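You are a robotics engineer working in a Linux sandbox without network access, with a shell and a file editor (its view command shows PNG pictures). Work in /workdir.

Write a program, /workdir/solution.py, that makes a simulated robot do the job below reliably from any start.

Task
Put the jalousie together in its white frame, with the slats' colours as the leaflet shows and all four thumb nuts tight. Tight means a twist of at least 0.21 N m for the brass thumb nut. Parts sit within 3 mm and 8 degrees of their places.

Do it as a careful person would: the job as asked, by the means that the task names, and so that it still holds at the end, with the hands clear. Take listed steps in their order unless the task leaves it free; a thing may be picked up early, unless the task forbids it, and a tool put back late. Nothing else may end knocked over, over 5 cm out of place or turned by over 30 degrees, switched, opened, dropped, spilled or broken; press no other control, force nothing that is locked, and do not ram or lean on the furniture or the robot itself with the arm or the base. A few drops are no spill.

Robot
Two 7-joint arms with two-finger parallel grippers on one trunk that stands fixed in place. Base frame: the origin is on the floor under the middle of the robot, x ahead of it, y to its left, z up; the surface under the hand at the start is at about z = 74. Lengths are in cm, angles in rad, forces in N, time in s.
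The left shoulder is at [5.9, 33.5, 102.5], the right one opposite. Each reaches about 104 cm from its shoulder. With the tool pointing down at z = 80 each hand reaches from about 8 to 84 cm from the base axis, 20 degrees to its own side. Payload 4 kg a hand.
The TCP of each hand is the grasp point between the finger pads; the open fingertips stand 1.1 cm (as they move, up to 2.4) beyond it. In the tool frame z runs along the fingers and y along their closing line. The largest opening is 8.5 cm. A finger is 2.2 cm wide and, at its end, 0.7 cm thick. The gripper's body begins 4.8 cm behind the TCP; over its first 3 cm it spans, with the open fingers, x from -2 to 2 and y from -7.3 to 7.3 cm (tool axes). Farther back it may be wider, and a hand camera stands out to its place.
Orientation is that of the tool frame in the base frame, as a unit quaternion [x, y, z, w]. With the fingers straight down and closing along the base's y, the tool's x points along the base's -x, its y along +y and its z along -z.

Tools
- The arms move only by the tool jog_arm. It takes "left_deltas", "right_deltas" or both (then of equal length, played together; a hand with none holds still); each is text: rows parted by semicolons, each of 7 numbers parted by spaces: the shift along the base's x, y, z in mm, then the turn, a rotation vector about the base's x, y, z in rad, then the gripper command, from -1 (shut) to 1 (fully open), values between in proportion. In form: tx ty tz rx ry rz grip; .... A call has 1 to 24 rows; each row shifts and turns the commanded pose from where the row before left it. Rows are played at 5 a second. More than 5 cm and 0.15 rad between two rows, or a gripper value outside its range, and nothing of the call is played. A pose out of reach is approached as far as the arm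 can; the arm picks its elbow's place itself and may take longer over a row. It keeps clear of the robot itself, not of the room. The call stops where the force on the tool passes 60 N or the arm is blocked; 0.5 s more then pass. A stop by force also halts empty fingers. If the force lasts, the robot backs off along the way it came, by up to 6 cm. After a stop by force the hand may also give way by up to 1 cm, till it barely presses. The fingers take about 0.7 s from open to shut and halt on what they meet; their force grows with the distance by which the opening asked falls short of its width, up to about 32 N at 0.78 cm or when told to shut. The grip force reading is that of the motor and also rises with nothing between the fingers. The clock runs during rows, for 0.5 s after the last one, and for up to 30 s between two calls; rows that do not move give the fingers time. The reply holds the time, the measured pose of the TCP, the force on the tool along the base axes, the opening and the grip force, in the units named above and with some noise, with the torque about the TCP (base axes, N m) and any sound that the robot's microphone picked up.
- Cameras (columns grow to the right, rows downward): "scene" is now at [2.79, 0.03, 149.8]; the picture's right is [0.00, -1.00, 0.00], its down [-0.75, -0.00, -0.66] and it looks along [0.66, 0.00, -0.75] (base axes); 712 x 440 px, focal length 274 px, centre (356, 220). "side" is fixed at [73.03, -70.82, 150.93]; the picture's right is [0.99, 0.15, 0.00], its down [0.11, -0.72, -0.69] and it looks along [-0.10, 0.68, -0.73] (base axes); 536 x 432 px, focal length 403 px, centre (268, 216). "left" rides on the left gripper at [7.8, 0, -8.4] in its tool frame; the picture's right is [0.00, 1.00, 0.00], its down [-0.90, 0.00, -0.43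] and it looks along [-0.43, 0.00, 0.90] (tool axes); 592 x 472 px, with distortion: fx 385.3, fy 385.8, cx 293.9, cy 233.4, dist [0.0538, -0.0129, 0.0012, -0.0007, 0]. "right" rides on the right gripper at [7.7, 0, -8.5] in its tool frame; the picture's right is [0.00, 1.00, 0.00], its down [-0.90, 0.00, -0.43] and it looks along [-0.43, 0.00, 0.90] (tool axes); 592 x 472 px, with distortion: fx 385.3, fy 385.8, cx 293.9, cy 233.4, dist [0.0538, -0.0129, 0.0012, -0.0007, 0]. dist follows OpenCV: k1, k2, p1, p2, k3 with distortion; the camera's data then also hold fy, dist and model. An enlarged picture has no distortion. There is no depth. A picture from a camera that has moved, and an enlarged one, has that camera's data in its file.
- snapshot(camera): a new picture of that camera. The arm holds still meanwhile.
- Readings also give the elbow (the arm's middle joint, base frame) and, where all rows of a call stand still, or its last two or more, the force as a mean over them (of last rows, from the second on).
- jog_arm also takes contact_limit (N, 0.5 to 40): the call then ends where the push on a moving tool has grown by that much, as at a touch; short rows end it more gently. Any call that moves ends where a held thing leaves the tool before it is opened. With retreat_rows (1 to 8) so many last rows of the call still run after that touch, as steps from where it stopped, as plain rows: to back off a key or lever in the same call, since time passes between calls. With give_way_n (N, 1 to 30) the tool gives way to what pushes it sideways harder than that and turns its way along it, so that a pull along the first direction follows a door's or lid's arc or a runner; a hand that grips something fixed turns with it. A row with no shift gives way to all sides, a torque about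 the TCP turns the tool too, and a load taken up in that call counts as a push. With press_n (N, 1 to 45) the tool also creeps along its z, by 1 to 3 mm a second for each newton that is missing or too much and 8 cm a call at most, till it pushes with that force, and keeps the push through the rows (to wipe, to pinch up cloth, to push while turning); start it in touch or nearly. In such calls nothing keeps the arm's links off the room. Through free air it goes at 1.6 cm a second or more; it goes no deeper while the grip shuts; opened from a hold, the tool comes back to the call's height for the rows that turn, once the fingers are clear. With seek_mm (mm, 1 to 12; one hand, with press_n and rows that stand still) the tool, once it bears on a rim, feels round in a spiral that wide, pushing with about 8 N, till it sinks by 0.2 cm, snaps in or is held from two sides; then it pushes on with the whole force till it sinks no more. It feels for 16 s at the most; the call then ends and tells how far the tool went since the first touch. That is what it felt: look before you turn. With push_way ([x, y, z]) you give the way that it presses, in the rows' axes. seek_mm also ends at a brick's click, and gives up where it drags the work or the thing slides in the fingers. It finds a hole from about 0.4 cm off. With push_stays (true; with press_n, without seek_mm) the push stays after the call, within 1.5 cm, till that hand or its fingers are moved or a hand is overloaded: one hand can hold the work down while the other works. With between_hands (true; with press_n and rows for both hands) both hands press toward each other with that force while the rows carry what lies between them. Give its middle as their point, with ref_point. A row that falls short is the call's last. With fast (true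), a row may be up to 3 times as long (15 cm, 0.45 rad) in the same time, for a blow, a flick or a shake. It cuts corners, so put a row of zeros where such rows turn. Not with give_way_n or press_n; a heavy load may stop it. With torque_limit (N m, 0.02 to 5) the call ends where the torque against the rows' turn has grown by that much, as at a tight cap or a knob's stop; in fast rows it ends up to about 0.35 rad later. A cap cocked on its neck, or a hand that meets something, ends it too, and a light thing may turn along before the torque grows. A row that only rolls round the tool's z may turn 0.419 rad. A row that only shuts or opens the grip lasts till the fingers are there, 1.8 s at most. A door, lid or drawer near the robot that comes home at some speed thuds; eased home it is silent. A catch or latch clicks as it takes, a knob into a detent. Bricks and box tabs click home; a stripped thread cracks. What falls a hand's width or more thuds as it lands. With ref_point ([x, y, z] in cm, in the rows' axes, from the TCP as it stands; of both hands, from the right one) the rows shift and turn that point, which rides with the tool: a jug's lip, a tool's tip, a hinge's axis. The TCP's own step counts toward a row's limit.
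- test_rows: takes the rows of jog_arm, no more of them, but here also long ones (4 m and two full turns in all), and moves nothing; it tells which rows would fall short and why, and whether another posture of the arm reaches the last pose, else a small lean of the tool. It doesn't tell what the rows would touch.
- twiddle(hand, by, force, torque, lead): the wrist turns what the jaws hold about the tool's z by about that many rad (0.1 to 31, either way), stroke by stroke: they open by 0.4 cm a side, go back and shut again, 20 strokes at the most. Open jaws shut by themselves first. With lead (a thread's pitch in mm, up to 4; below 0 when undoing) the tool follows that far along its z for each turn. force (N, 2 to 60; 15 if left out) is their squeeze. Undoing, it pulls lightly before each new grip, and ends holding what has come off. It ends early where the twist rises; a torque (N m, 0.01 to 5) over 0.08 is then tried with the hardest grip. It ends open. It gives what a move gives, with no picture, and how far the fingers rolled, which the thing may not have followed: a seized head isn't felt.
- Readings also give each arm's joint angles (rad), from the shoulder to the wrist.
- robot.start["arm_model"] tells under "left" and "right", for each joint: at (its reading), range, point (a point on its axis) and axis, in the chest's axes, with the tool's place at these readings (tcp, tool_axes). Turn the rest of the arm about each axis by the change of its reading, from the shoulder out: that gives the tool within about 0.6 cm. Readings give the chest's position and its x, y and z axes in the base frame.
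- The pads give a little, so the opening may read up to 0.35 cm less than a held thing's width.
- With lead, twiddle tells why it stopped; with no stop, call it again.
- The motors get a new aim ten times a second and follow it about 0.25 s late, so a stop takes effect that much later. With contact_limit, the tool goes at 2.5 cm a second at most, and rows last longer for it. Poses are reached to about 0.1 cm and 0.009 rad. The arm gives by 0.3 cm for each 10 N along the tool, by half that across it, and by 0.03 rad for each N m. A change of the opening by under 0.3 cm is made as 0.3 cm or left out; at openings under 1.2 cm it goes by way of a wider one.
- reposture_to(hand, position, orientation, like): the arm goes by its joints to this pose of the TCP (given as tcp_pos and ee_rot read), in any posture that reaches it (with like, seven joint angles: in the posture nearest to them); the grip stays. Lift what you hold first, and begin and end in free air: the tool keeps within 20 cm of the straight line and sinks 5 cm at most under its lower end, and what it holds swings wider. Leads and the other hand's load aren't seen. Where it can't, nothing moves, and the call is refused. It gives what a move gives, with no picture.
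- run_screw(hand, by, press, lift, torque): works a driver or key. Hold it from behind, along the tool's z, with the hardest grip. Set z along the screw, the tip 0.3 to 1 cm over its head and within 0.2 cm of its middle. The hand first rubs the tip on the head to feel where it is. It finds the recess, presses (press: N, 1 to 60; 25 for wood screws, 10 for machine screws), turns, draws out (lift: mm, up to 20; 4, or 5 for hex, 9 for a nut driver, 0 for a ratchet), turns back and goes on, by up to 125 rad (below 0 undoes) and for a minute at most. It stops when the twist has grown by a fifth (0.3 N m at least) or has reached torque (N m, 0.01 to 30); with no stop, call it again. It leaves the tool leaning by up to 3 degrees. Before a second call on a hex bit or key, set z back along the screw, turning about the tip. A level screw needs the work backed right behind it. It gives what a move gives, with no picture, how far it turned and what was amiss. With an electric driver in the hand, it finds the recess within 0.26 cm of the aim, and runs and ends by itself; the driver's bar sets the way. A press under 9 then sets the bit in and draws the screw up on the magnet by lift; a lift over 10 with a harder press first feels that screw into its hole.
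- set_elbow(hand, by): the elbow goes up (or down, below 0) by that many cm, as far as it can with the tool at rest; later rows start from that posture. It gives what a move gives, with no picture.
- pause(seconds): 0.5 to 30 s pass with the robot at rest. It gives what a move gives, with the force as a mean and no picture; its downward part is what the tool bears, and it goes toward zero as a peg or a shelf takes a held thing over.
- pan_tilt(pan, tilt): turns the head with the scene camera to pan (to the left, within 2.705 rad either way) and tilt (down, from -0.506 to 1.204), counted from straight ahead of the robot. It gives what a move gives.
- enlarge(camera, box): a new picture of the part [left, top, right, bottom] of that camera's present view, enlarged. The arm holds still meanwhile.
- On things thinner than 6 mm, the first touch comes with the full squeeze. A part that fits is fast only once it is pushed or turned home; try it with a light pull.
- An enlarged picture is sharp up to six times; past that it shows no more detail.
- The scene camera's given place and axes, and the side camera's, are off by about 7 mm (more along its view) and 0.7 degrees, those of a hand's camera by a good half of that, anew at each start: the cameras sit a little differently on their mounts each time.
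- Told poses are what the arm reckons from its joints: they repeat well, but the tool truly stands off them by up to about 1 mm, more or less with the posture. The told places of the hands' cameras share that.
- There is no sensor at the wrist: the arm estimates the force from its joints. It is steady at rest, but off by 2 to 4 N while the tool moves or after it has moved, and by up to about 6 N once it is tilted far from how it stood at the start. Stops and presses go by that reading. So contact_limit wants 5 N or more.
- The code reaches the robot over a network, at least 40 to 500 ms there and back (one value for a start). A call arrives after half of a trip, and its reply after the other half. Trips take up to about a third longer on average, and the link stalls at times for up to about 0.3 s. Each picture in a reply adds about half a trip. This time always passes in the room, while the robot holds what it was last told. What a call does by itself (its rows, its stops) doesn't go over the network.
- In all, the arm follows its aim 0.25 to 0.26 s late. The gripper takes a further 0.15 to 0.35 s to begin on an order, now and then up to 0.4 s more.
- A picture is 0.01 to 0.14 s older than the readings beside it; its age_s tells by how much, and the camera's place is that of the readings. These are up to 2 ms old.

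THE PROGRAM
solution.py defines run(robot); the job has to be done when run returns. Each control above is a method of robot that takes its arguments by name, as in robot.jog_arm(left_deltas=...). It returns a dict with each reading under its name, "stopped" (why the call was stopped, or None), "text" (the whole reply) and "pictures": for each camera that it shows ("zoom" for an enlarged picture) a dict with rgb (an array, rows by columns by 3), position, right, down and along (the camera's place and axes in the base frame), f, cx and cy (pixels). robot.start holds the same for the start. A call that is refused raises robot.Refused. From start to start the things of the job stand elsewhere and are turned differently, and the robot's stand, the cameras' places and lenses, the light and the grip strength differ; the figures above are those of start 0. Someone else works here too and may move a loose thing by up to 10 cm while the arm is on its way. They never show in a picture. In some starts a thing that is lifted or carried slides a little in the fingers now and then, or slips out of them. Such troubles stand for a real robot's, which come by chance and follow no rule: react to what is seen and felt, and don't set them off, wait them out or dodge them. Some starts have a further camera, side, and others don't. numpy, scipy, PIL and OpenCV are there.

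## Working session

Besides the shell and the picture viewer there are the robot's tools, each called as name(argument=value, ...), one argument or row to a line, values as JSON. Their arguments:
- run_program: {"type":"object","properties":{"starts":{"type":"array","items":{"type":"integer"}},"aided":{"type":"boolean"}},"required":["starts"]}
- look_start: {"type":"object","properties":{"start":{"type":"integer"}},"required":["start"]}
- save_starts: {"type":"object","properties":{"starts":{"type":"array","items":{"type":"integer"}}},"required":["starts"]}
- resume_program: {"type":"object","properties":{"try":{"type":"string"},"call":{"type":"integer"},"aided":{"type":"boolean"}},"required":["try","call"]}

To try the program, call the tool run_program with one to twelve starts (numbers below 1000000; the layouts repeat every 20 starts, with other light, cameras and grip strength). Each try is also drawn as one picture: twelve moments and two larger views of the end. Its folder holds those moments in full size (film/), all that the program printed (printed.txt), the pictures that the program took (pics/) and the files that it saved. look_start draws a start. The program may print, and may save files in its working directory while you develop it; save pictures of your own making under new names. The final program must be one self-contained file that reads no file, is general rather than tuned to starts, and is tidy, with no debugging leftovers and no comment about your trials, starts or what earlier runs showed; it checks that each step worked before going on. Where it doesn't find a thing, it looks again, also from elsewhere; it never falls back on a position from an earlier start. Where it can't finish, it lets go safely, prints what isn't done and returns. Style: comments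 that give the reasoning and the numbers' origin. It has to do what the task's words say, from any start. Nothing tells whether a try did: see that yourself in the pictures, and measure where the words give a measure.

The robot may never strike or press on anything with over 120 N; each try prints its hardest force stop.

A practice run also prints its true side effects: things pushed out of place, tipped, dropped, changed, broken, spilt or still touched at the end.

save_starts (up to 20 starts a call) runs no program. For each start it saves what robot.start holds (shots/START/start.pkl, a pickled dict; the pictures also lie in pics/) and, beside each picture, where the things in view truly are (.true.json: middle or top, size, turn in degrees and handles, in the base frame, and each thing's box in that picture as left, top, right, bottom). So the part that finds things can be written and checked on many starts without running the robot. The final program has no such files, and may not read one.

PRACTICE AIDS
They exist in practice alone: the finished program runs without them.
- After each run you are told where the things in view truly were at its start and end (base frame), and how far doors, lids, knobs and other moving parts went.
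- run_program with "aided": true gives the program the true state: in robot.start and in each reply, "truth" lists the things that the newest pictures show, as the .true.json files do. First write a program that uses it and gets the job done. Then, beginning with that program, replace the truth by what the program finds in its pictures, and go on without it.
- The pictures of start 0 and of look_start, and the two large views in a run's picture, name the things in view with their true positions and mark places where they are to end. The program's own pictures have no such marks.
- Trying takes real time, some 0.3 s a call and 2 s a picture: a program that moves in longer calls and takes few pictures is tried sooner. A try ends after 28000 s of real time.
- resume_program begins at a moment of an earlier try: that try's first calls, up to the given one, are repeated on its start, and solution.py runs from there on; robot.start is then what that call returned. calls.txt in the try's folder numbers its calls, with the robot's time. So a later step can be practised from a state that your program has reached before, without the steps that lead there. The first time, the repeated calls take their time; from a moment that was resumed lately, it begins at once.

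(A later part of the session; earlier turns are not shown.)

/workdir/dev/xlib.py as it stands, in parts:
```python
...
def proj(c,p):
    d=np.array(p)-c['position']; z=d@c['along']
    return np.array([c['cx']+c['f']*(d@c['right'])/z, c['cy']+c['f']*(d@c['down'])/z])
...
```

View /workdir/view/a.png

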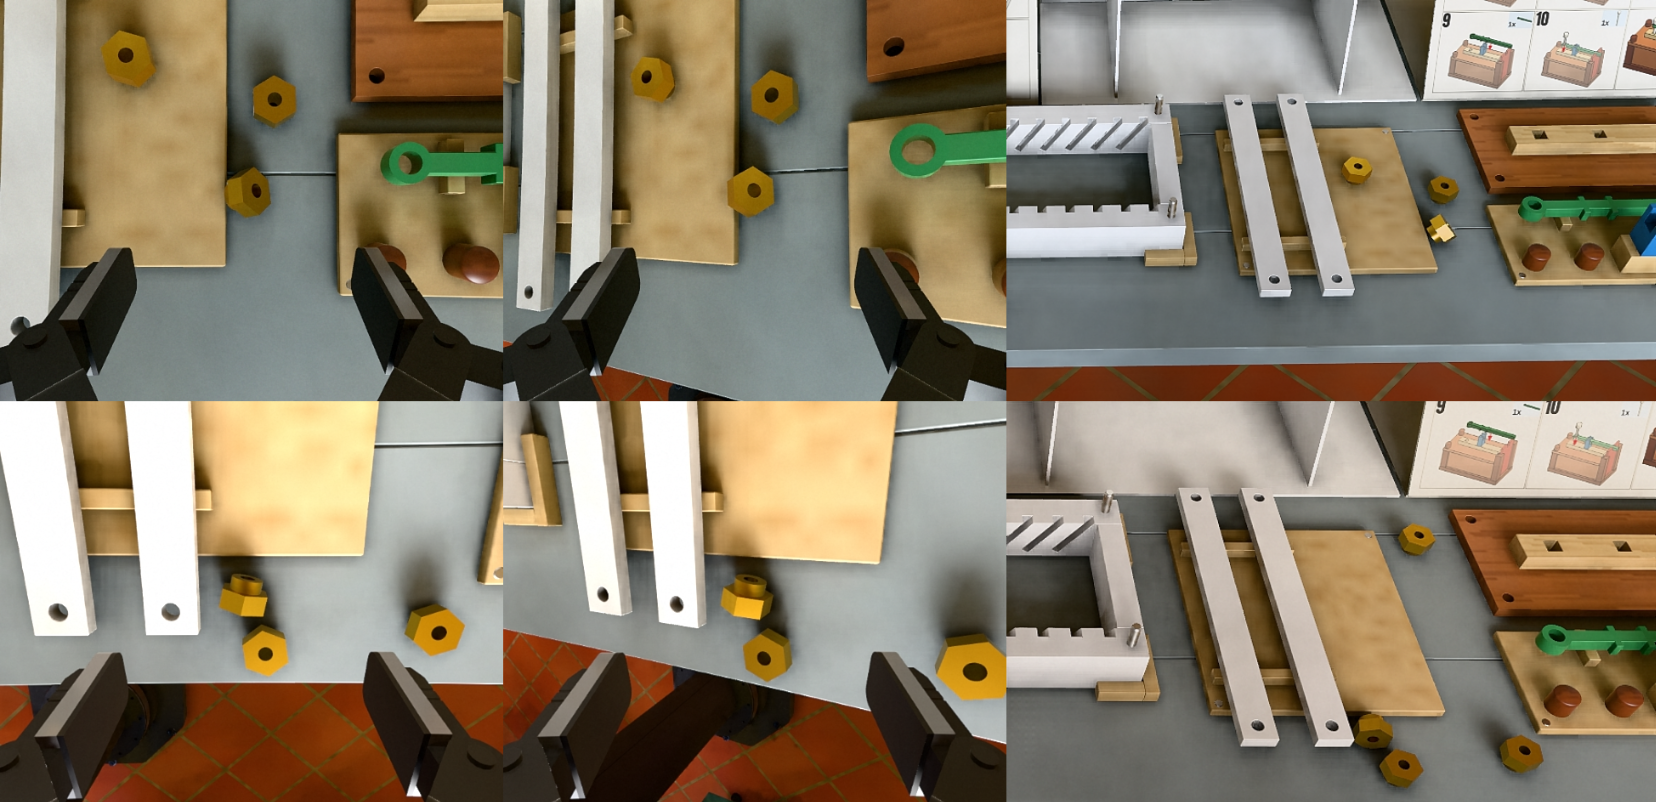

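```bash
cd /workdir; python3 - <<'E'
import pickle,cv2,numpy as np
ims=[]
for i in range(20):
    s=pickle.load(open(f'shots/{i}/start.pkl','rb')); im=s['pictures']['scene']['rgb'][70:330,150:562].copy()
    cv2.putText(im,str(i),(3,14),0,0.5,(255,0,255),1); ims.append(im)
W=np.vstack([np.hstack(ims[k:k+4]) for k in range(0,20,4)])
cv2.imwrite('view/a.png',W[...,::-1])
import json,glob
for i in range(20):
    T=json.load(open(glob.glob(f'shots/{i}/pics/*scene.true.json')[0]))
    T=T if isinstance(T,list) else T['things']
    print(i,[t['centre'][:2] for t in T if 'frame' in t['name']],end='; ')
E
```

```text
0 [[74.0, -0.5]]; 1 [[64.0, -5.5]]; 2 [[69.0, -0.5]]; 3 [[69.0, -5.5]]; 4 [[59.0, -5.5]]; 5 [[64.0, 4.5]]; 6 [[69.0, -5.5]]; 7 [[69.0, -0.5]]; 8 [[59.0, 4.5]]; 9 [[69.0, -10.5]]; 10 [[64.0, -10.5]]; 11 [[74.0, -5.5]]; 12 [[74.0, -10.5]]; 13 [[64.0, -5.5]]; 14 [[59.0, -10.5]]; 15 [[69.0, -5.5]]; 16 [[64.0, -5.5]]; 17 [[69.0, -0.5]]; 18 [[69.0, -5.5]]; 19 [[54.0, -5.5]]; 
```

View /workdir/view/a.png

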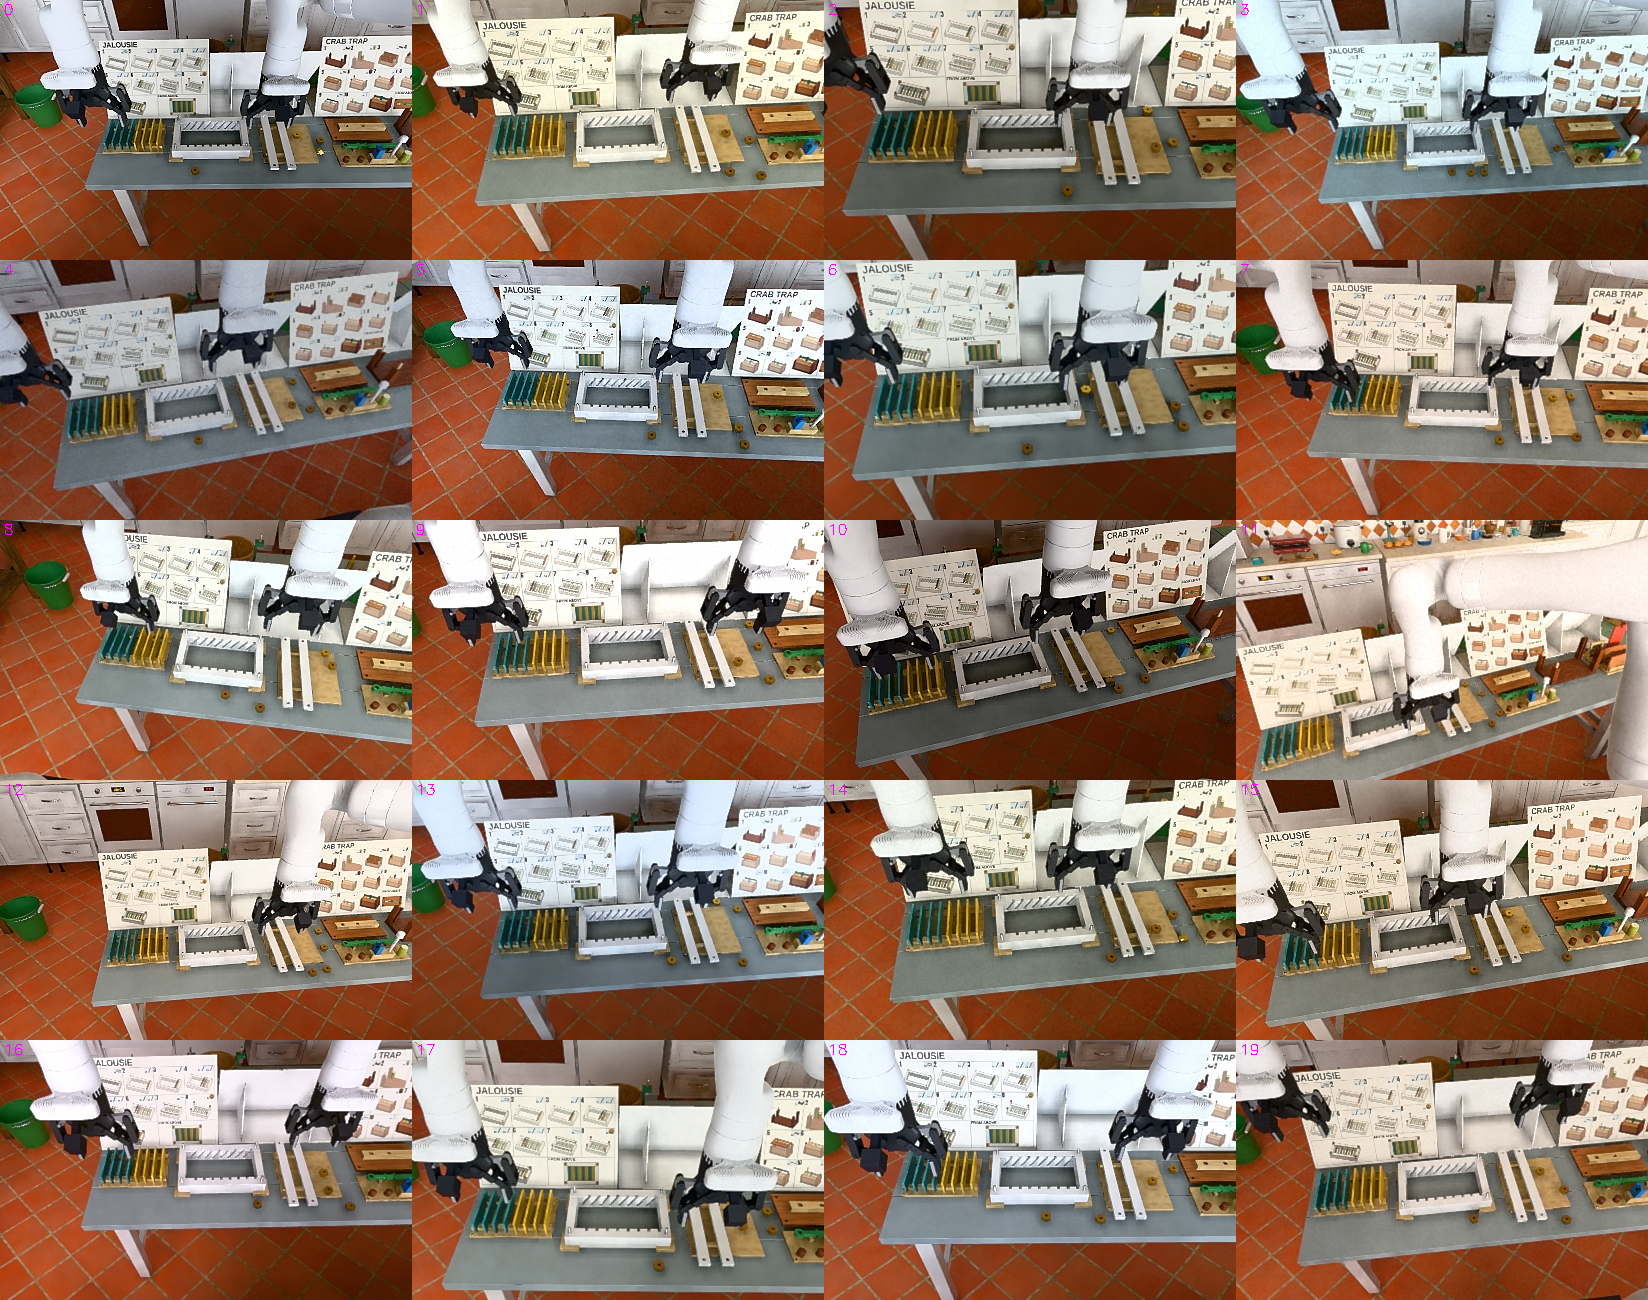

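```bash
cd /workdir; mkdir -p src; cat > src/a_geom.py <<'E'
"""Assemble the jalousie: eight slats in the leaflet's colours, two battens, four tight nuts.

Every part is found by fitting its drawn edges to pictures. The white frame is the gauge: it
calibrates the cameras, and a held part is measured against it just before it goes in.
Lengths are in cm, angles in degrees unless named otherwise, poses are 4 x 4 matrices.
"""
import itertools

import cv2
import numpy as np
from scipy import ndimage
from scipy.optimize import least_squares
from scipy.spatial.transform import Rotation

# ------------------------------------------------------------------------------------ poses

UP = np.array([0.0, 0.0, 1.0])


def pose(place=(0, 0, 0), axes=np.eye(3)):
    result = np.eye(4)
    result[:3, :3], result[:3, 3] = axes, place
    return result


def shift(x=0.0, y=0.0, z=0.0):
    return pose((x, y, z))


def turn(axis, degrees):
    return pose(axes=Rotation.from_euler(axis, degrees, degrees=True).as_matrix())


def inverse(t):
    return np.linalg.inv(t)


def apply(t, points):
    return np.asarray(points) @ t[:3, :3].T + t[:3, 3]


def moved(t, by):
    """The pose t, shifted along the base's axes."""
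    return pose(by) @ t


def twist(steps):
    """Poses from rows of (shift, rotation vector in rad)."""
    steps = np.asarray(steps, float)
    flat = steps.reshape(-1, 6)
    result = np.tile(np.eye(4), (len(flat), 1, 1))
    result[:, :3, :3], result[:, :3, 3] = Rotation.from_rotvec(flat[:, 3:]).as_matrix(), flat[:, :3]
    return result.reshape(steps.shape[:-1] + (4, 4))


def step(a, b):
    """Shift and rotation vector (rad) from pose a to pose b, along the base's axes."""
    return np.r_[b[:3, 3] - a[:3, 3], Rotation.from_matrix(b[:3, :3] @ a[:3, :3].T).as_rotvec()]


def stepped(t, by):
    return pose(t[:3, 3] + by[:3], Rotation.from_rotvec(by[3:]).as_matrix() @ t[:3, :3])


def apart(a, b):
    """Distance and angle between two poses."""
    by = step(a, b)
    return np.linalg.norm(by[:3]), np.degrees(np.linalg.norm(by[3:]))


def unit(v):
    return v / np.maximum(np.linalg.norm(v, axis=-1, keepdims=True), 1e-9)


def angle(a, b):
    return np.degrees(np.arccos(np.clip(unit(a) @ unit(b), -1, 1)))


def spread(low, high, gap):
    """Middles of the equal pieces, none longer than gap, between low and high."""
    count = max(1, int(np.ceil(abs(high - low) / gap)))
    return low + (np.arange(count) + 0.5) / count * (high - low)


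# ----------------------------------------------------------------------------------- shapes

def box(x, y, z):
    """An upright prism (outline, bottom, top) from three ranges."""
    return np.array([(x[0], y[0]), (x[1], y[0]), (x[1], y[1]), (x[0], y[1])], float), min(z), max(z)


def rod(sides, radius, z, at=(0, 0)):
    around = np.arange(sides) * 2 * np.pi / sides
    return radius * np.c_[np.cos(around), np.sin(around)] + at, min(z), max(z)


def ring(radius, centre, facing):
    """The rim of a round hole or stud, as marks (from, to, the normal of the face they lie in)."""
    corners = np.c_[rod(12, radius * 1.035, (0, 0))[0], np.zeros(12)] + centre   # 1 / cos 15 deg
    return [(a, b, facing * UP) for a, b in zip(corners, np.roll(corners, -1, 0))]


class Solid:
    """A convex body: the planes that bound it (normal . x <= offset) and a ball around it."""

    def __init__(self, normals, offsets, centre, radius):
        self.normals, self.offsets, self.centre, self.radius = normals, offsets, centre, radius

    def placed(self, t):
        normals = self.normals @ t[:3, :3].T
        return Solid(normals, self.offsets + normals @ t[:3, 3], apply(t, self.centre), self.radius)

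    def distance(self, points):
        """Never more than the true distance; below zero inside."""
        return (points @ self.normals.T - self.offsets).max(-1)

    def entry(self, origin, way, shrink=0.0):
        """The multiple of way at which a ray from origin enters the body; inf if it misses."""
        room = self.offsets - shrink - origin @ self.normals.T
        rate = way @ self.normals.T
        cross = room / np.where(np.abs(rate) < 1e-9, 1e-9, rate)
        first = np.where(rate <= -1e-9, cross, 0).max(-1)
        last = np.where(rate > -1e-9, cross, np.inf).min(-1)
        return np.where(first < last, first, np.inf)


class Shape:
    """A thing made of prisms, with sample points on its edges and faces, gap apart."""

    def __init__(self, prisms, marks=(), gap=0.5, drawn=True):
        self.solids, self.corners, lines, patches = [], np.empty((0, 3)), [], []
        for outline, bottom, top in prisms:
            low, high = (np.c_[outline, np.full(len(outline), z)] for z in (bottom, top))
            corners = np.vstack([low, high])
            centre = corners.mean(0)
            out = unit(np.cross(np.roll(low, -1, 0) - low, UP))
            out *= np.sign(out[0] @ (low[0] - centre))
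            solid = Solid(np.vstack([out, UP, -UP]), np.r_[(out * low).sum(1), top, -bottom],
                          centre, np.linalg.norm(corners - centre, axis=1).max())
            self.solids.append(solid)
            self.corners = np.vstack([self.corners, corners])
            for i in range(len(outline)):
                j = (i + 1) % len(outline)
                if drawn:       # the uprights of a round prism show only where they outline it
                    lines += [(low[i], low[j], out[i], -UP, True), (high[i], high[j], out[i], UP, True),
                              (low[i], high[i], out[i], out[i - 1], len(outline) <= 6)]
                grid = itertools.product(spread(0, 1, 1.5 * gap / np.linalg.norm(low[j] - low[i])),
                                         spread(0, top - bottom, 1.5 * gap))
                patches.append(([low[i] + s * (low[j] - low[i]) + h * UP for s, h in grid], out[i],
                                np.linalg.norm(low[j] - low[i]) * (top - bottom)))
            grid = np.array(list(itertools.product(*(spread(c.min(), c.max(), 1.5 * gap) for c in outline.T))))
            grid = grid[((grid @ out[:, :2].T) < solid.offsets[:-2]).all(1)]
            area = cv2.contourArea(outline.astype(np.float32))
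            patches += [(np.c_[grid, np.full(len(grid), z)], n, area) for z, n in ((bottom, -UP), (top, UP))]
        lines += [(np.array(a, float), np.array(b, float), n, n, True) for a, b, n in marks]
        samples = []
        for a, b, one, other, sharp in lines:
            along = spread(0, 1, gap / np.linalg.norm(b - a))
            samples += [(a + s * (b - a), (b - a) / len(along), one, other, sharp) for s in along]
        if samples:
            self.edge, self.piece, self.one, self.other, self.sharp = map(np.array, zip(*samples))
        self.face, self.facing, self.area = map(np.array, zip(*(
            (p, n, area / len(points)) for points, n, area in patches for p in points)))

    def unhidden(self, points, eyes):
        """For each eye, the points that the thing's own bulk doesn't hide."""
        free = np.ones((len(eyes), len(points)), bool)
        for solid in self.solids if len(self.solids) > 1 else ():
            free &= solid.entry(points, eyes[:, None] - points, shrink=0.02) > 1
        return free

    def edges_seen(self, eyes):
        way = unit(eyes[:, None] - self.edge)
        one, other = (way * self.one).sum(-1), (way * self.other).sum(-1)
        # An edge between two faces is skipped where one of them is a mere sliver (under 7 deg).
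        outline = (one > 0) != (other > 0)
        return (outline | (self.sharp & (np.minimum(one, other) > 0.12))) & self.unhidden(self.edge, eyes)

    def faces_seen(self, eyes):
        """For each eye, the area that each face sample shows to it."""
        facing = (unit(eyes[:, None] - self.face) * self.facing).sum(-1)
        return np.maximum(facing, 0) * self.area * self.unhidden(self.face, eyes)


# The kit's dimensions, measured in hand-camera pictures. The frame's origin is the middle of its
# top face; x runs along the slats (away from the robot), y along the battens (to the left).
FRAME_HEIGHT = 4.28
SLOT_LEAN = 35                                  # from upright; the slots run down to the left
SLOT_MOUTHS = [-10.8 + 2.7 * k for k in range(8)]   # from the right, the leaflet's order of work
STUD_X, STUD_Y, STUD_TOP = 7.4, 12.4, 2.32
SIGNS = (1, -1)


def frame_marks():
    """The frame's clear edges: the rims of its top, the slots and the studs' ends."""
    marks, run = [], np.tan(np.radians(SLOT_LEAN))
    for s in SIGNS:
        marks += [((s * 8.8, -11, 0), (s * 8.8, 11, 0), UP),
                  ((-5.5, s * 13.7, -0.08), (5.5, s * 13.7, -0.08), UP),
                  ((-5.5, s * 11.5, -0.08), (5.5, s * 11.5, -0.08), UP)]
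        for y in SLOT_MOUTHS:
            marks += [((s * 6.73, y - 0.25, 0), (s * 6.73, y + 0.25, 0), UP),
                      ((s * 5.85, y + 0.7, 0), (s * 5.85, y + 2.0, 0), UP)]
            for side in (y - 0.44, y + 0.44):
                marks += [((s * 6.0, side, 0), (s * 6.6, side, 0), UP),
                          ((s * 5.85, side + 0.6 * run, -0.6), (s * 5.85, side + 2.2 * run, -2.2), (-s, 0, 0))]
        for e in SIGNS:
            marks += ring(0.32, (s * STUD_X, e * STUD_Y, STUD_TOP), 1)
    return marks


FRAME_PRISMS = [prism for s in SIGNS for prism in (
    box((s * 5.85, s * 8.8), (-13.7, 13.7), (-FRAME_HEIGHT, 0)),
    box((-5.85, 5.85), (s * 11.5, s * 13.7), (-FRAME_HEIGHT, -0.08)),
    *(rod(8, 0.42, (0, STUD_TOP), (s * STUD_X, e * STUD_Y)) for e in SIGNS))]
FRAME = Shape(FRAME_PRISMS, frame_marks(), gap=0.3, drawn=False)
FRAME_OUTLINE = Shape(FRAME_PRISMS, [m for m in frame_marks() if abs(m[1][0] - m[0][0]) + abs(m[1][1] - m[0][1]) > 1.2
                                     and m[0][2] > -0.1], gap=1.5, drawn=False)
# Slat and batten: x is the length, z the width of a slat and the thickness of a batten.
SLAT = Shape([box((-6.6, 6.6), (-0.3, 0.3), (-2.0, 2.0))], gap=0.5)
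BATTEN = Shape([box((-13.7, 13.7), (-1.4, 1.4), (-0.5, 0.5))],
               [m for s in SIGNS for e in SIGNS for m in ring(0.5, (s * STUD_Y, 0, e * 0.5), e)], gap=0.7)
# A nut is a hexagon (2.5 across its flats, which face y) on a round collar; z is its axis.
NUT = Shape([rod(6, 1.443, (-0.2, 0.9)), rod(12, 0.85, (-0.9, -0.2))],
            [m for e in SIGNS for m in ring(0.42, (0, 0, e * 0.9), e)], gap=0.35)
E
cat > src/b_vision.py <<'E'


# ----------------------------------------------------------------------------------- vision

class View:
    """A picture with its camera. mount corrects the told place, in the camera's own axes."""

    def __init__(self, picture, camera="", mount=np.eye(4)):
        u, _, v = np.linalg.svd(np.c_[picture["right"], picture["down"], picture["along"]])
        self.camera, self.told = camera, pose(picture["position"], u @ v)
        self.pose = self.told @ mount
        self.focal = np.array([picture["f"], picture.get("fy") or picture["f"]], float)
        self.centre = np.array([picture["cx"], picture["cy"]]) - 0.5    # pixel corner to middle
        self.dist = picture.get("dist")
        self.image = cv2.GaussianBlur(picture["rgb"].astype(np.float32), (0, 0), 0.8)
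        self.height, self.width = self.image.shape[:2]
        self.blind = []         # the robot's own solids that stand in this picture
        self.cache = {}

    @property
    def eye(self):
        return self.pose[:3, 3]

    def project(self, points):
        """Pixels and depths of points."""
        local = (points - self.eye) @ self.pose[:3, :3]
        depth = np.maximum(local[..., 2], 0.01)
        x, y = local[..., 0] / depth, local[..., 1] / depth
        if self.dist is not None:
            k1, k2, p1, p2, k3 = self.dist
            r2 = np.minimum(x * x + y * y, 1.5)     # the polynomial holds inside the picture only
            gain = 1 + r2 * (k1 + r2 * (k2 + r2 * k3))
            x, y = (x * gain + 2 * p1 * x * y + p2 * (r2 + 2 * x * x),
                    y * gain + 2 * p2 * x * y + p1 * (r2 + 2 * y * y))
        return np.stack([x, y], -1) * self.focal + self.centre, depth

    def rays(self, pixels):
        """Directions through pixels, scaled to unit depth."""
        flat = (np.asarray(pixels, float) - self.centre) / self.focal
        if self.dist is not None:
            flat = cv2.undistortPoints(flat.reshape(-1, 1, 2), np.eye(3), np.array(self.dist)).reshape(flat.shape)
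        return np.concatenate([flat, np.ones_like(flat[..., :1])], -1) @ self.pose[:3, :3].T

    def at_height(self, pixels, z):
        rays = self.rays(pixels)
        return self.eye + rays * ((z - self.eye[2]) / rays[..., 2:])

    def index(self, pixels):
        """Rows and columns of pixels, and which of them lie in the picture."""
        u, v = pixels[..., 0], pixels[..., 1]
        inside = (u > 2) & (u < self.width - 3) & (v > 2) & (v < self.height - 3)
        return np.where(inside, v + 0.5, 0).astype(int), np.where(inside, u + 0.5, 0).astype(int), inside

    def scale(self, point):
        """Pixels to the cm at a point."""
        return self.focal[0] / np.linalg.norm(point - self.eye)

    def depths(self, solids):
        """The depth of the nearest solid at each pixel, worked out at every third one and widened."""
        rays = self.rays(np.stack(np.meshgrid(np.arange(1, self.width + 2, 3), np.arange(1, self.height + 2, 3)), -1))
        ways, depth = unit(rays), np.full(rays.shape[:2], 1e3, np.float32)
        for solid in solids:
            to = solid.centre - self.eye
            near = ways @ to >= np.sqrt(to @ to - solid.radius ** 2) if to @ to > solid.radius ** 2 else depth > 0
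            if solid.distance(self.eye) > 0:
                depth[near] = np.minimum(depth[near], solid.entry(self.eye, rays[near]))
        return cv2.erode(depth, np.ones((3, 3))).repeat(3, 0).repeat(3, 1)[:self.height, :self.width]

    def tint(self, colour):
        """From -1 to 1: how surely each pixel has the colour. Ratios keep it free of the exposure."""
        if colour not in self.cache:
            r, g, b = np.moveaxis(self.image, -1, 0) + 4
            if colour == "teal":        # red is a fifth of green in teal, over 0.8 of it in the table
                sure = np.minimum((0.62 - r / g) / 0.1, (b / g - 0.68) / 0.08)
            elif colour == "white":     # no hue, and lighter than the picture's middle grey
                grey = self.image.mean(-1)
                sure = np.minimum((0.25 - np.abs(r - b) / g) / 0.06, (grey / np.median(grey) - 1.0) / 0.15)
            else:                       # yellow paint and brass hold less blue than wood (0.5 of red)
                sure = np.minimum((0.36 - b / r) / 0.1, (0.22 - np.abs(g / r - 0.76)) / 0.05)
            self.cache[colour] = np.clip(sure, -1, 1)
        return self.cache[colour]

    def edge_maps(self, reach):
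        """For 8 directions of an edge's normal: from 0 to 1, whether one lies within reach pixels."""
        if "edges" not in self.cache:
            gx, gy = (cv2.Sobel(self.image, -1, *order, scale=1 / 8) for order in ((1, 0), (0, 1)))
            split = ((gx * gx - gy * gy) + 2j * gx * gy).mean(-1)
            power = np.abs(split)       # half strength at 3 grey levels a pixel, thrice the grain
            self.cache["edges"] = [(power / (power + 9) * np.maximum(np.cos(np.angle(split) - k * np.pi / 4), 0) ** 2)
                                   .astype(np.float32) for k in range(8)]
        disc = cv2.getStructuringElement(cv2.MORPH_ELLIPSE, (2 * int(reach / 2) + 1,) * 2)
        return np.array([cv2.GaussianBlur(cv2.dilate(m, disc), (0, 0), max(reach / 2, 0.5)) for m in self.cache["edges"]])

    def find_edges(self, points, pieces, reach):
        """Across each drawn edge sample, the nearest strong edge: its pixel, normal, and if found."""
        start = self.project(points)[0]
        along = unit(self.project(points + 0.1 * pieces)[0] - start)
        normal = along[:, ::-1] * (-1, 1)
        offsets = np.arange(-np.ceil(reach) - 1, np.ceil(reach) + 1.1, 0.5)
        profile = 0
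        for side in (-1.5, 0, 1.5):     # three lines side by side calm the grain
            grid = (start[:, None] + offsets[:, None] * normal[:, None] + side * along[:, None]).astype(np.float32)
            profile = profile + cv2.remap(self.image, grid[..., 0], grid[..., 1], cv2.INTER_LINEAR) / 3
        slope = np.sqrt(((profile[:, 2:] - profile[:, :-2]) ** 2).mean(-1))
        before, peak, after = slope[:, :-2], slope[:, 1:-1], slope[:, 2:]
        merit = ((peak >= before) & (peak > after) & (peak > 2)) * np.minimum(peak, 12) / (1 + (offsets[2:-2] / reach) ** 2)
        best = np.arange(len(points)), merit.argmax(1)
        bend = np.minimum(before[best] - 2 * peak[best] + after[best], -1e-6)
        found = offsets[2:-2][best[1]] + 0.25 * (before[best] - after[best]) / bend
        return start + found[:, None] * normal, normal, merit[best] > 0


class Fit:
    """Matches one shape to some views, minding the solids that may hide it."""

    def __init__(self, views, shape, colour, solids=()):
        self.views, self.shape, self.colour = views, shape, colour
        self.depths = [view.depths(list(solids) + view.blind) for view in views]

    def look_up(self, view, depths, points):
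        """Pixels of points, their rows and columns, and which of them are in plain sight."""
        pixels, depth = view.project(points)
        rows, columns, inside = view.index(pixels)
        return pixels, rows, columns, inside & (depth < depths[rows, columns] + 0.1)

    def score(self, poses, maps):
        """How well each pose (families x members) explains edges and colour; about 1 at best."""
        shape, total = self.shape, 0
        axes, places = poses[..., :3, :3].swapaxes(-1, -2), poses[..., None, :3, 3]
        for view, depths, (edges, tint) in zip(self.views, self.depths, maps):
            eyes = np.einsum("nij,nj->ni", axes[:, 0], view.eye - places[:, 0, 0])
            seen, areas = shape.edges_seen(eyes), shape.faces_seen(eyes)
            some = seen.any(0)
            points = shape.edge[some] @ axes + places
            pixels, rows, columns, free = self.look_up(view, depths, points)
            way = view.project(points[:, :1] + shape.piece[some] @ axes[:, :1])[0] - pixels[:, :1]
            bins = np.round(np.arctan2(way[..., 1], way[..., 0]) * 8 / np.pi + 4).astype(int) % 8
            length = np.linalg.norm(way, axis=-1) / view.scale(places[0, 0, 0]) * seen[:, None, some]
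            # A hidden sample counts nothing; one in sight gains only above a third of a full edge.
            total = total + (free * length * (edges[bins, rows, columns] - 0.35)).sum(-1) / self.outline
            some = areas.any(0)
            _, rows, columns, free = self.look_up(view, depths, shape.face[some] @ axes + places)
            total = total + (free * areas[:, None, some] * tint[rows, columns]).sum(-1) / shape.area.sum() * 2
        return total / len(self.views)

    @property
    def outline(self):
        return np.linalg.norm(self.shape.piece, axis=1).sum() / 2

    def maps(self, reach, near):
        """Edge and colour maps that forgive an error of reach cm at the point near."""
        pixels = [min(reach * view.scale(near), 24) for view in self.views]
        return [(view.edge_maps(n), cv2.GaussianBlur(view.tint(self.colour), (0, 0), max(n / 2, 0.5)))
                for view, n in zip(self.views, pixels)]

    def search(self, seeds, reach, free=(1, 1, 1, 1, 1, 1), keep=24):
        """Climb from the best seeds (families x members, reach cm apart); poses, the best first."""
        random = np.random.default_rng(0)
        near = seeds[..., :3, 3].mean((0, 1))
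        maps = self.maps(reach, near)
        chunks = np.array_split(seeds, min(len(seeds), 1 + seeds[..., 0, 0].size // 3000))
        scores = np.concatenate([self.score(chunk, maps) for chunk in chunks])
        poses = self.distinct(seeds.reshape(-1, 4, 4), scores.ravel(), reach, keep)
        # A turn's step is sized to move the farthest corner as much as a shift's does.
        arms = [np.linalg.norm(np.delete(self.shape.corners, k, 1), axis=1).max() for k in range(3)]
        sizes = np.r_[1, 1, 1, 1 / np.array(arms)] * free
        while reach > 0.06:
            for _ in range(3):
                steps = random.normal(size=(len(poses), 32, 6)) * sizes * reach * 0.5
                steps[:, 0] = 0
                tries = poses[:, None] @ twist(steps)
                scores = self.score(tries, maps)
                poses, scores = tries[np.arange(len(poses)), scores.argmax(1)], scores.max(1)
            reach *= 0.6
            poses, maps = self.distinct(poses, scores, reach, keep), self.maps(reach, near)
        return poses

    def distinct(self, poses, scores, gap, count):
        """The best poses, leaving out those that put the shape where a better one does."""
        kept, clouds = [], np.empty((0,) + self.shape.corners.shape)
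        for i in np.argsort(-scores)[:40 * count]:
            corners = apply(poses[i], self.shape.corners)
            if not (np.linalg.norm(clouds[:, :, None] - corners, axis=-1).min(-1).max(-1) < gap).any():
                kept.append(poses[i])
                clouds = np.concatenate([clouds, corners[None]])
                if len(kept) == count:
                    break
        return np.array(kept)

    def matches(self, t, reach):
        """For each view: the edge samples in sight, and where the picture has their edges."""
        for view, depths in zip(self.views, self.depths):
            points = apply(t, self.shape.edge)
            use = self.shape.edges_seen(apply(inverse(t), view.eye)[None])[0] & self.look_up(view, depths, points)[3]
            if use.any():
                yield view, self.shape.edge[use], *view.find_edges(
                    points[use], self.shape.piece[use] @ t[:3, :3].T, max(1.2, reach * view.scale(t[:3, 3])))

    def adjust(self, guess, slack, mount_slack=(0,) * 6, reaches=(0.2, 0.12, 0.07, 0.04)):
        """Least squares on the edges for the thing's pose and the views' common mount.

        The slacks say how far each may be off (cm, degrees; own axes; 0 holds it). The views are
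        corrected in place; the thing's pose is returned.
        """
        sizes = np.r_[slack, mount_slack] * np.tile([1, 1, 1] + [np.pi / 180] * 3, 2)
        loose, x = sizes > 0, np.zeros(12)
        cameras = {view: view.pose for view in self.views}

        def place(values):
            x[loose] = values
            thing, mount = twist((x * sizes).reshape(2, 6))
            for view, camera in cameras.items():
                view.pose = camera @ mount
            return guess @ thing

        def misses(values):
            t = place(values)
            gaps = np.concatenate([[]] + [((view.project(apply(t, points))[0] - found) * normal).sum(1)[ok]
                                          for view, points, found, normal, ok in matches])
            # Cauchy's loss at half a pixel: a wrong edge hardly pulls. The slacks act as a prior.
            return np.r_[np.sign(gaps) * np.sqrt(np.log1p((gaps / 0.5) ** 2)), values]

        best = guess
        for reach in reaches:
            matches = list(self.matches(best, reach))
            best = place(least_squares(misses, x[loose], max_nfev=12).x)
        return best

    def quality(self, t):
        """The shares of edge samples in sight that meet an edge, and of face samples that have the colour."""
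        met = [ok & (np.abs(((view.project(apply(t, points))[0] - found) * normal).sum(1))
                     < max(1.0, 0.04 * view.scale(t[:3, 3])))
               for view, points, found, normal, ok in self.matches(t, 0.06)]
        met = np.concatenate([[]] + met)
        shown = tinted = 0
        for view, depths in zip(self.views, self.depths):
            _, rows, columns, free = self.look_up(view, depths, apply(t, self.shape.face))
            areas = self.shape.faces_seen(apply(inverse(t), view.eye)[None])[0] * free
            shown, tinted = shown + areas.sum(), tinted + areas @ (view.tint(self.colour)[rows, columns] > 0)
        # The floors keep a thing that is all but out of sight from passing.
        return met.sum() / max(len(met), 0.1 * len(self.shape.edge)), tinted / max(shown, 0.01 * self.shape.area.sum())


def grid_of(t, reach_x, reach_y, gap, yaws=(0,)):
    """Seeds round the pose t: one family for each yaw, its members shifted over a level grid."""
    shifts = [(x, y, 0, 0, 0, 0) for x in spread(-reach_x, reach_x, gap) for y in spread(-reach_y, reach_y, gap)]
    shifts.sort(key=np.linalg.norm)
    return np.array([twist(shifts) @ stepped(t, np.r_[0, 0, 0, 0, 0, np.radians(yaw)]) for yaw in yaws])
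E
cat > dev/t.py <<'E'
import pickle,time,sys,json,glob
for f in ('a_geom','b_vision'): exec(open('/workdir/src/%s.py'%f).read())
np.set_printoptions(precision=3,suppress=True,linewidth=170)
def load(r): return pickle.load(open('/workdir/runs/%s/shots.pkl'%r,'rb'))
def draw(v,items,k=1):
    im=cv2.resize(np.clip(v.image,0,255).astype(np.uint8),None,fx=k,fy=k,interpolation=cv2.INTER_CUBIC)
    for sh,t in items:
        s=sh.edges_seen(apply(inverse(t),v.eye)[None])[0]
        for p in v.project(apply(t,sh.edge[s]))[0]:
            if np.abs(p).max()<3000: cv2.circle(im,tuple(np.round(((p+.5)*k-.5)*16).astype(int)),12,(255,0,255),-1,cv2.LINE_AA,4)
    return im
def crop(v,items,p,r,size=300):
    c=v.project(np.array(p,float))[0]; n=r*v.scale(np.array(p,float)); k=size/(2*n)
    M=np.array([[k,0,size/2-k*c[0]],[0,k,size/2-k*c[1]]]); im=cv2.warpAffine(np.clip(v.image,0,255).astype(np.uint8),M,(size,size),flags=cv2.INTER_CUBIC)
    for sh,t in items:
        s=sh.edges_seen(apply(inverse(t),v.eye)[None])[0]
        for q in v.project(apply(t,sh.edge[s]))[0]:
            if np.abs(q).max()<3000: cv2.circle(im,tuple(np.round((M@np.r_[q,1])*16).astype(int)),14,(255,0,255),-1,cv2.LINE_AA,4)
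    return im
def mont(ims,cols,sc=1):
    w=max(i.shape[1] for i in ims);h=max(i.shape[0] for i in ims); W=np.zeros((-(-len(ims)//cols)*h,cols*w,3),np.uint8)
    for k,i in enumerate(ims): W[(k//cols)*h:(k//cols)*h+i.shape[0],(k%cols)*w:(k%cols)*w+i.shape[1]]=i
    cv2.imwrite('/workdir/view/a.png',cv2.resize(W,None,fx=sc,fy=sc,interpolation=cv2.INTER_AREA)[...,::-1])
def show(t): return np.r_[t[:3,3],Rotation.from_matrix(t[:3,:3]).as_euler('xyz',degrees=True)]
def rect(v,x0,x1,y0,y1,z,s):
    X,Y=np.meshgrid(np.arange(x1,x0,-1/s),np.arange(y1,y0,-1/s),indexing='ij'); uv=v.project(np.stack([X,Y,0*X+z],-1))[0].astype(np.float32)
    return np.clip(cv2.remap(v.image,uv[...,0],uv[...,1],cv2.INTER_LINEAR),0,255).astype(np.uint8)
E
cat > dev/t1.py <<'E'
exec(open('/workdir/dev/t.py').read())
print(len(FRAME.edge),len(FRAME.face),len(FRAME_OUTLINE.edge),len(FRAME_OUTLINE.face),len(SLAT.edge),len(SLAT.face),len(NUT.edge),len(NUT.face),len(BATTEN.edge),len(BATTEN.face))
for i in range(20):
    s=pickle.load(open(f'/workdir/shots/{i}/start.pkl','rb')); v=View(s['pictures']['scene'])
    T=json.load(open(glob.glob(f'/workdir/shots/{i}/pics/*scene.true.json')[0])); T=T if isinstance(T,list) else T['things']
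    t0=time.time(); f=Fit([v],FRAME_OUTLINE,'white')
    P=f.search(grid_of(shift(65,0,78.28),25,35,1.5,range(-16,17,8)),1.5,(1,1,0,0,0,1),keep=6)
    sc=f.score(P[:,None],f.maps(.1,P[0,:3,3]))[:,0]
    print(i,[t['centre'][:2] for t in T if 'frame' in t['name']],show(P[0])[[0,1,5]],sc,[round(np.linalg.norm(p[:3,3]-P[0,:3,3])) for p in P],round(time.time()-t0,1))
E
python3 dev/t1.py
```

```text
744 6452 78 376 148 264 180 146 232 222
0 [[74.0, -0.5]] [74.529 -1.401  1.599] [1.343] [0] 0.6
1 [[64.0, -5.5]] [64.631 -5.299 -0.141] [1.304 0.733] [0, 17] 0.4
2 [[69.0, -0.5]] [68.979  0.373 -0.769] [1.413 0.788] [0, 18] 0.4
3 [[69.0, -5.5]] [68.775 -6.701  0.053] [1.26] [0] 0.4
4 [[59.0, -5.5]] [59.557 -6.008  1.516] [1.083 0.653] [0, 18] 0.4
5 [[64.0, 4.5]] [64.699  2.855 -0.156] [1.349] [0] 0.4
6 [[69.0, -5.5]] [69.998 -4.943  0.702] [1.296 0.777] [0, 18] 0.5
7 [[69.0, -0.5]] [68.658 -1.461 -0.028] [1.336 0.639] [0, 17] 0.4
8 [[59.0, 4.5]] [58.86   4.17   0.241] [1.252 0.598 0.557] [0, 35, 34] 0.4
9 [[69.0, -10.5]] [69.818 -9.401  0.131] [1.349] [0] 0.4
10 [[64.0, -10.5]] [63.239 -9.862 -0.544] [1.225 0.6  ] [0, 18] 0.6
11 [[74.0, -5.5]] [73.464 -7.003 -1.463] [0.881 0.877 0.476 0.462] [0, 0, 18, 18] 0.4
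12 [[74.0, -10.5]] [ 73.28  -11.58    0.174] [1.268] [0] 0.5
13 [[64.0, -5.5]] [63.177 -5.972  1.054] [1.363 0.738] [0, 17] 0.5
14 [[59.0, -10.5]] [ 58.629 -10.684   0.369] [1.421] [0] 0.4
15 [[69.0, -5.5]] [67.325 -6.093  0.704] [1.238] [0] 0.4
16 [[64.0, -5.5]] [64.633 -5.755  1.367] [1.294] [0] 0.4
17 [[69.0, -0.5]] [68.349  0.688 -0.138] [1.349] [0] 0.5
18 [[69.0, -5.5]] [68.541 -4.181 -1.009] [1.327 0.853] [0, 17] 0.5
19 [[54.0, -5.5]] [54.592 -6.735  0.847] [1.219 0.599] [0, 41] 0.5
```

```bash
cd /workdir; cat > dev/t2.py <<'E'
exec(open('/workdir/dev/t.py').read())
out={}
for r in ('010_start0','010_start10','010_start19'):
    S=load(r); t0=time.time(); v=View(S[0],'scene')
    F=Fit([v],FRAME_OUTLINE,'white').search(grid_of(shift(65,0,78.28),25,35,1.5,range(-16,17,8)),1.5,(1,1,0,0,0,1),keep=6)[0]
    z=View(S[2],'scene'); f=Fit([z],FRAME,'white'); F=f.adjust(F,(1,1,1,1,1,1),reaches=(.4,.3,.2,.1,.05)); print(r,'scene',show(F),f.quality(F)); Fs=F
    M={}
    F=pose((*F[:2,3],78.28))@turn('z',show(F)[5])
    for h,tag in(('right','calR'),('left','calL')):
        V=[View(s,h) for s in S if s['tag']==tag]; own=[]
        for v in V:
            g=Fit([v],FRAME_OUTLINE,'white').search(grid_of(F,2.5,2.5,.5,(-1.5,0,1.5)),.5,(1,1,1,0,0,1),keep=3)[0]
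            f=Fit([v],FRAME,'white'); g=f.adjust(g,(1,1,1,1,1,1)); own.append(g); print('   ',show(g),np.round(f.quality(g),2))
        def res(x):
            G=F@twist(np.r_[x[:3],0,0,x[3]]) if h=='right' else F; m=twist(x[4:])
            return np.r_[np.concatenate([(apply(inverse(v.told@m)@G,FRAME.corners[:8])-apply(inverse(v.told)@g,FRAME.corners[:8])).ravel() for v,g in zip(V,own)]),.01*x]
        x=least_squares(res,np.zeros(10)).x
        if h=='right': F=F@twist(np.r_[x[:3],0,0,x[3]])
        for v in V: v.pose=v.told@twist(x[4:])
        print('  pre',show(F),show(twist(x[4:])))
        f=Fit(V,FRAME,'white'); G=f.adjust(F,(1,1,1,0,0,1),(.5,)*6); M[h]=inverse(V[0].told)@V[0].pose
        print('  fit',show(G),show(M[h]),f.quality(G))
        for v in V: print('      each',step(G,Fit([v],FRAME,'white').adjust(G,(1,1,1,0,0,0),reaches=(.1,.05)))[:3])
        if h=='right': F=G
    z.pose=F@inverse(Fs)@z.told; f=Fit([z],FRAME,'white'); f.adjust(F,(0,)*6,(1,1,1,1,1,1),reaches=(.2,.1,.05)); M['scene']=inverse(z.told)@z.pose
    print('  scene mount',show(M['scene']),f.quality(F),time.time()-t0)
    out[r]=(F,M)
pickle.dump(out,open('/workdir/dev/cal.pkl','wb'))
E
python3 dev/t2.py
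```

```text
010_start0 scene [74.87  -1.287 77.977 -0.895  0.647  0.219] (np.float64(0.9572784810126582), np.float64(0.9163268868701815))
    [74.218 -0.186 77.337  0.135  0.348 -0.137] [0.93 0.85]
    [74.233  0.356 77.584  0.39   0.15  -0.053] [0.92 0.86]
    [73.789 -0.082 77.352  0.312  0.298 -0.14 ] [0.93 0.85]
    [73.834 -0.275 77.282  0.055  0.57  -0.167] [0.94 0.81]
    [74.219 -0.244 77.303  0.11   0.034 -0.12 ] [0.94 0.86]
  pre [74.025 -0.412 78.289  0.     0.     0.253] [ 0.141  0.153 -1.013 -0.092  0.222 -0.378]
  fit [74.015 -0.426 78.292  0.     0.    -0.198] [ 0.141  0.238 -0.983  0.069  0.203  0.07 ] (np.float64(0.933933933933934), np.float64(0.8448770038551281))
      each [-0.005 -0.011  0.026]
      each [ 0.01   0.015 -0.031]
      each [ 0.004 -0.007 -0.002]
      each [-0.006  0.014  0.005]
      each [-0.001  0.004  0.01 ]
    [74.559 -0.536 78.801  0.209  0.451 -0.375] [0.93 0.9 ]
    [74.137 -1.044 78.863  0.057  0.17  -0.384] [0.95 0.87]
    [74.564 -0.487 78.697 -0.022  0.167 -0.418] [0.93 0.88]
  pre [74.015 -0.426 78.292  0.     0.    -0.198] [-0.125  0.617  0.395  0.019  0.11  -0.28 ]
  fit [73.9   -0.548 78.308  0.     0.    -1.026] [ 0.009  0.627  0.441 -0.005  0.006  0.655] (np.float64(0.9371859296482412), np.float64(0.8826298580453144))
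      each [ 0.014 -0.007 -0.016]
      each [-0.    -0.001  0.01 ]
      each [-0.009  0.005 -0.   ]
  scene mount [-0.278  1.604 -0.634  0.647 -0.452  0.886] (np.float64(0.9556962025316456), np.float64(0.9167859275324811)) 4.867960691452026
010_start10 scene [ 63.534 -10.045  77.488   0.383   0.637  -0.08 ] (np.float64(0.9604430379746836), np.float64(0.9072838799893189))
    [ 64.235 -10.402  78.46    0.408   0.705   0.084] [0.9  0.86]
    [ 64.224 -10.518  78.527   0.527   0.222   0.273] [0.89 0.86]
    [ 63.858 -10.514  78.467  -0.099   0.414   0.172] [0.92 0.85]
    [ 63.974 -10.333  78.403  -0.085   0.737   0.017] [0.87 0.82]
    [ 64.27  -10.503  78.447   0.375   0.019   0.085] [0.88 0.86]
  pre [ 64.057 -10.613  78.294   0.      0.      0.075] [0.021 0.256 0.143 0.234 0.411 0.035]
  fit [ 64.053 -10.624  78.317   0.      0.     -0.213] [0.007 0.299 0.141 0.324 0.424 0.322] (np.float64(0.8846259249109345), np.float64(0.8500868376517459))
      each [0.009 0.005 0.014]
      each [ 0.008  0.007 -0.011]
      each [ 0.002 -0.017  0.001]
      each [-0.001  0.028 -0.003]
      each [-0.014 -0.009  0.014]
    [ 64.241 -10.755  78.552  -0.429   0.501   0.088] [0.81 0.9 ]
    [ 63.918 -10.826  78.51   -0.056   0.515   0.077] [0.88 0.88]
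    [ 64.239 -10.726  78.53   -0.47    0.408  -0.039] [0.9  0.88]
  pre [ 64.053 -10.624  78.317   0.      0.     -0.213] [ 0.053  0.266  0.164  0.157 -0.467  0.36 ]
  fit [ 64.029 -10.583  78.264   0.      0.      0.247] [ 0.049  0.361  0.223  0.241 -0.466 -0.126] (np.float64(0.8585757271815446), np.float64(0.8832104552336029))
      each [-0.02   0.01   0.027]
      each [-0.007  0.009  0.016]
      each [ 0.015 -0.022 -0.031]
  scene mount [-0.043  0.152 -0.217  0.638  0.384 -0.137] (np.float64(0.9620253164556962), np.float64(0.9072817962206715)) 4.571283340454102
010_start19 scene [53.33  -6.742 80.078 -1.041 -0.081 -0.277] (np.float64(0.9477848101265823), np.float64(0.9055878762799481))
    [53.829 -5.335 77.72   0.108 -0.05  -0.134] [0.95 0.83]
    [53.856 -5.011 77.784  0.329  0.051 -0.177] [0.94 0.83]
    [53.861 -5.353 77.679  0.204  0.487 -0.105] [0.93 0.83]
    [53.732 -5.549 77.701 -0.148  0.104 -0.122] [0.91 0.77]
    [53.832 -5.305 77.695  0.094 -0.433 -0.164] [0.93 0.82]
  pre [53.941 -5.415 78.25   0.     0.     0.57 ] [-0.05  -0.033 -0.567 -0.078  0.33  -0.695]
  fit [53.931 -5.462 78.259  0.     0.    -0.515] [ 0.069  0.007 -0.593 -0.01   0.071  0.397] (np.float64(0.9364214350590372), np.float64(0.8143846410966453))
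      each [-0.001  0.008  0.046]
      each [ 0.008  0.015 -0.041]
      each [ 0.011 -0.006 -0.006]
      each [-0.013  0.008  0.003]
      each [ 0.01  -0.015  0.007]
    [53.975 -5.749 78.786 -0.974  0.131 -0.446] [0.94 0.87]
    [53.733 -5.436 78.721 -0.463  0.971 -0.645] [0.95 0.87]
    [53.977 -5.482 78.814 -1.081  0.249 -0.29 ] [0.95 0.82]
  pre [53.931 -5.462 78.259  0.     0.    -0.515] [ 0.232 -0.093  0.445 -0.164 -0.986 -0.01 ]
  fit [54.028 -5.511 78.298  0.     0.    -0.363] [ 0.234 -0.206  0.423 -0.208 -0.981 -0.135] (np.float64(0.9478696741854636), np.float64(0.8529525203167229))
      each [-0.001 -0.001 -0.006]
      each [-0.004  0.005  0.017]
      each [-0.002 -0.005 -0.011]
  scene mount [-0.222  0.456  1.732 -0.077 -0.673  0.834] (np.float64(0.9477848101265823), np.float64(0.9055923995804637)) 2.9542858600616455
```

```bash
cd /workdir; cat > dev/t3.py <<'E'
exec(open('/workdir/dev/t.py').read())
C=pickle.load(open('/workdir/dev/cal.pkl','rb'))
def V(r,i): s=load(r)[i]; return View(s,s['cam'],C[r][1][s['cam']])
def ticks(im,x1,y1,s,ox,oy):
    im=im.copy()
    for k in range(-50,50):
        i=int(round((x1-(ox+k))*s)); j=int(round((y1-(oy+k))*s))
        if 0<=i<im.shape[0]: cv2.line(im,(0,i),(14 if k%5==0 else 6,i),(255,0,0),1); cv2.putText(im,str(k),(16,i+4),0,.4,(255,0,0),1) if k%2==0 else 0
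        if 0<=j<im.shape[1]: cv2.line(im,(j,0),(j,14 if k%5==0 else 6),(255,0,0),1); cv2.putText(im,str(k),(j-6,26),0,.4,(255,0,0),1) if k%2==0 else 0
    return im
r='010_start19'; fx,fy=54,-5.5; s=20
a=ticks(rect(V(r,19),fx+1.5-10,fx+1.5+10,fy+28.7-13,fy+28.7+13,74.8,s),fx+11.5,fy+41.7,s,fx+1.5,fy+28.7)
b=ticks(rect(V(r,20),fx+1.5-10,fx+1.5+10,fy+28.7-13,fy+28.7+13,75.8,s),fx+11.5,fy+41.7,s,fx+1.5,fy+28.7)
c=ticks(rect(V(r,10),fx-1.8-15,fx-1.8+15,fy-21.5-19,fy-21.5+11,74.8,s),fx+13.2,fy-10.5,s,fx-1.8,fy-21.5)
d=ticks(rect(V(r,2),fx-15,fx+15,fy-17,fy+17,75.2,s),fx+15,fy+17,s,fx,fy)
e=rect(V(r,1),fx+1.5-10,fx+1.5+10,fy+28.7-13,fy+28.7+13,74.8,s)
mont([a,b,c,d],2)
E
python3 dev/t3.py
```

```text
(no output)
```

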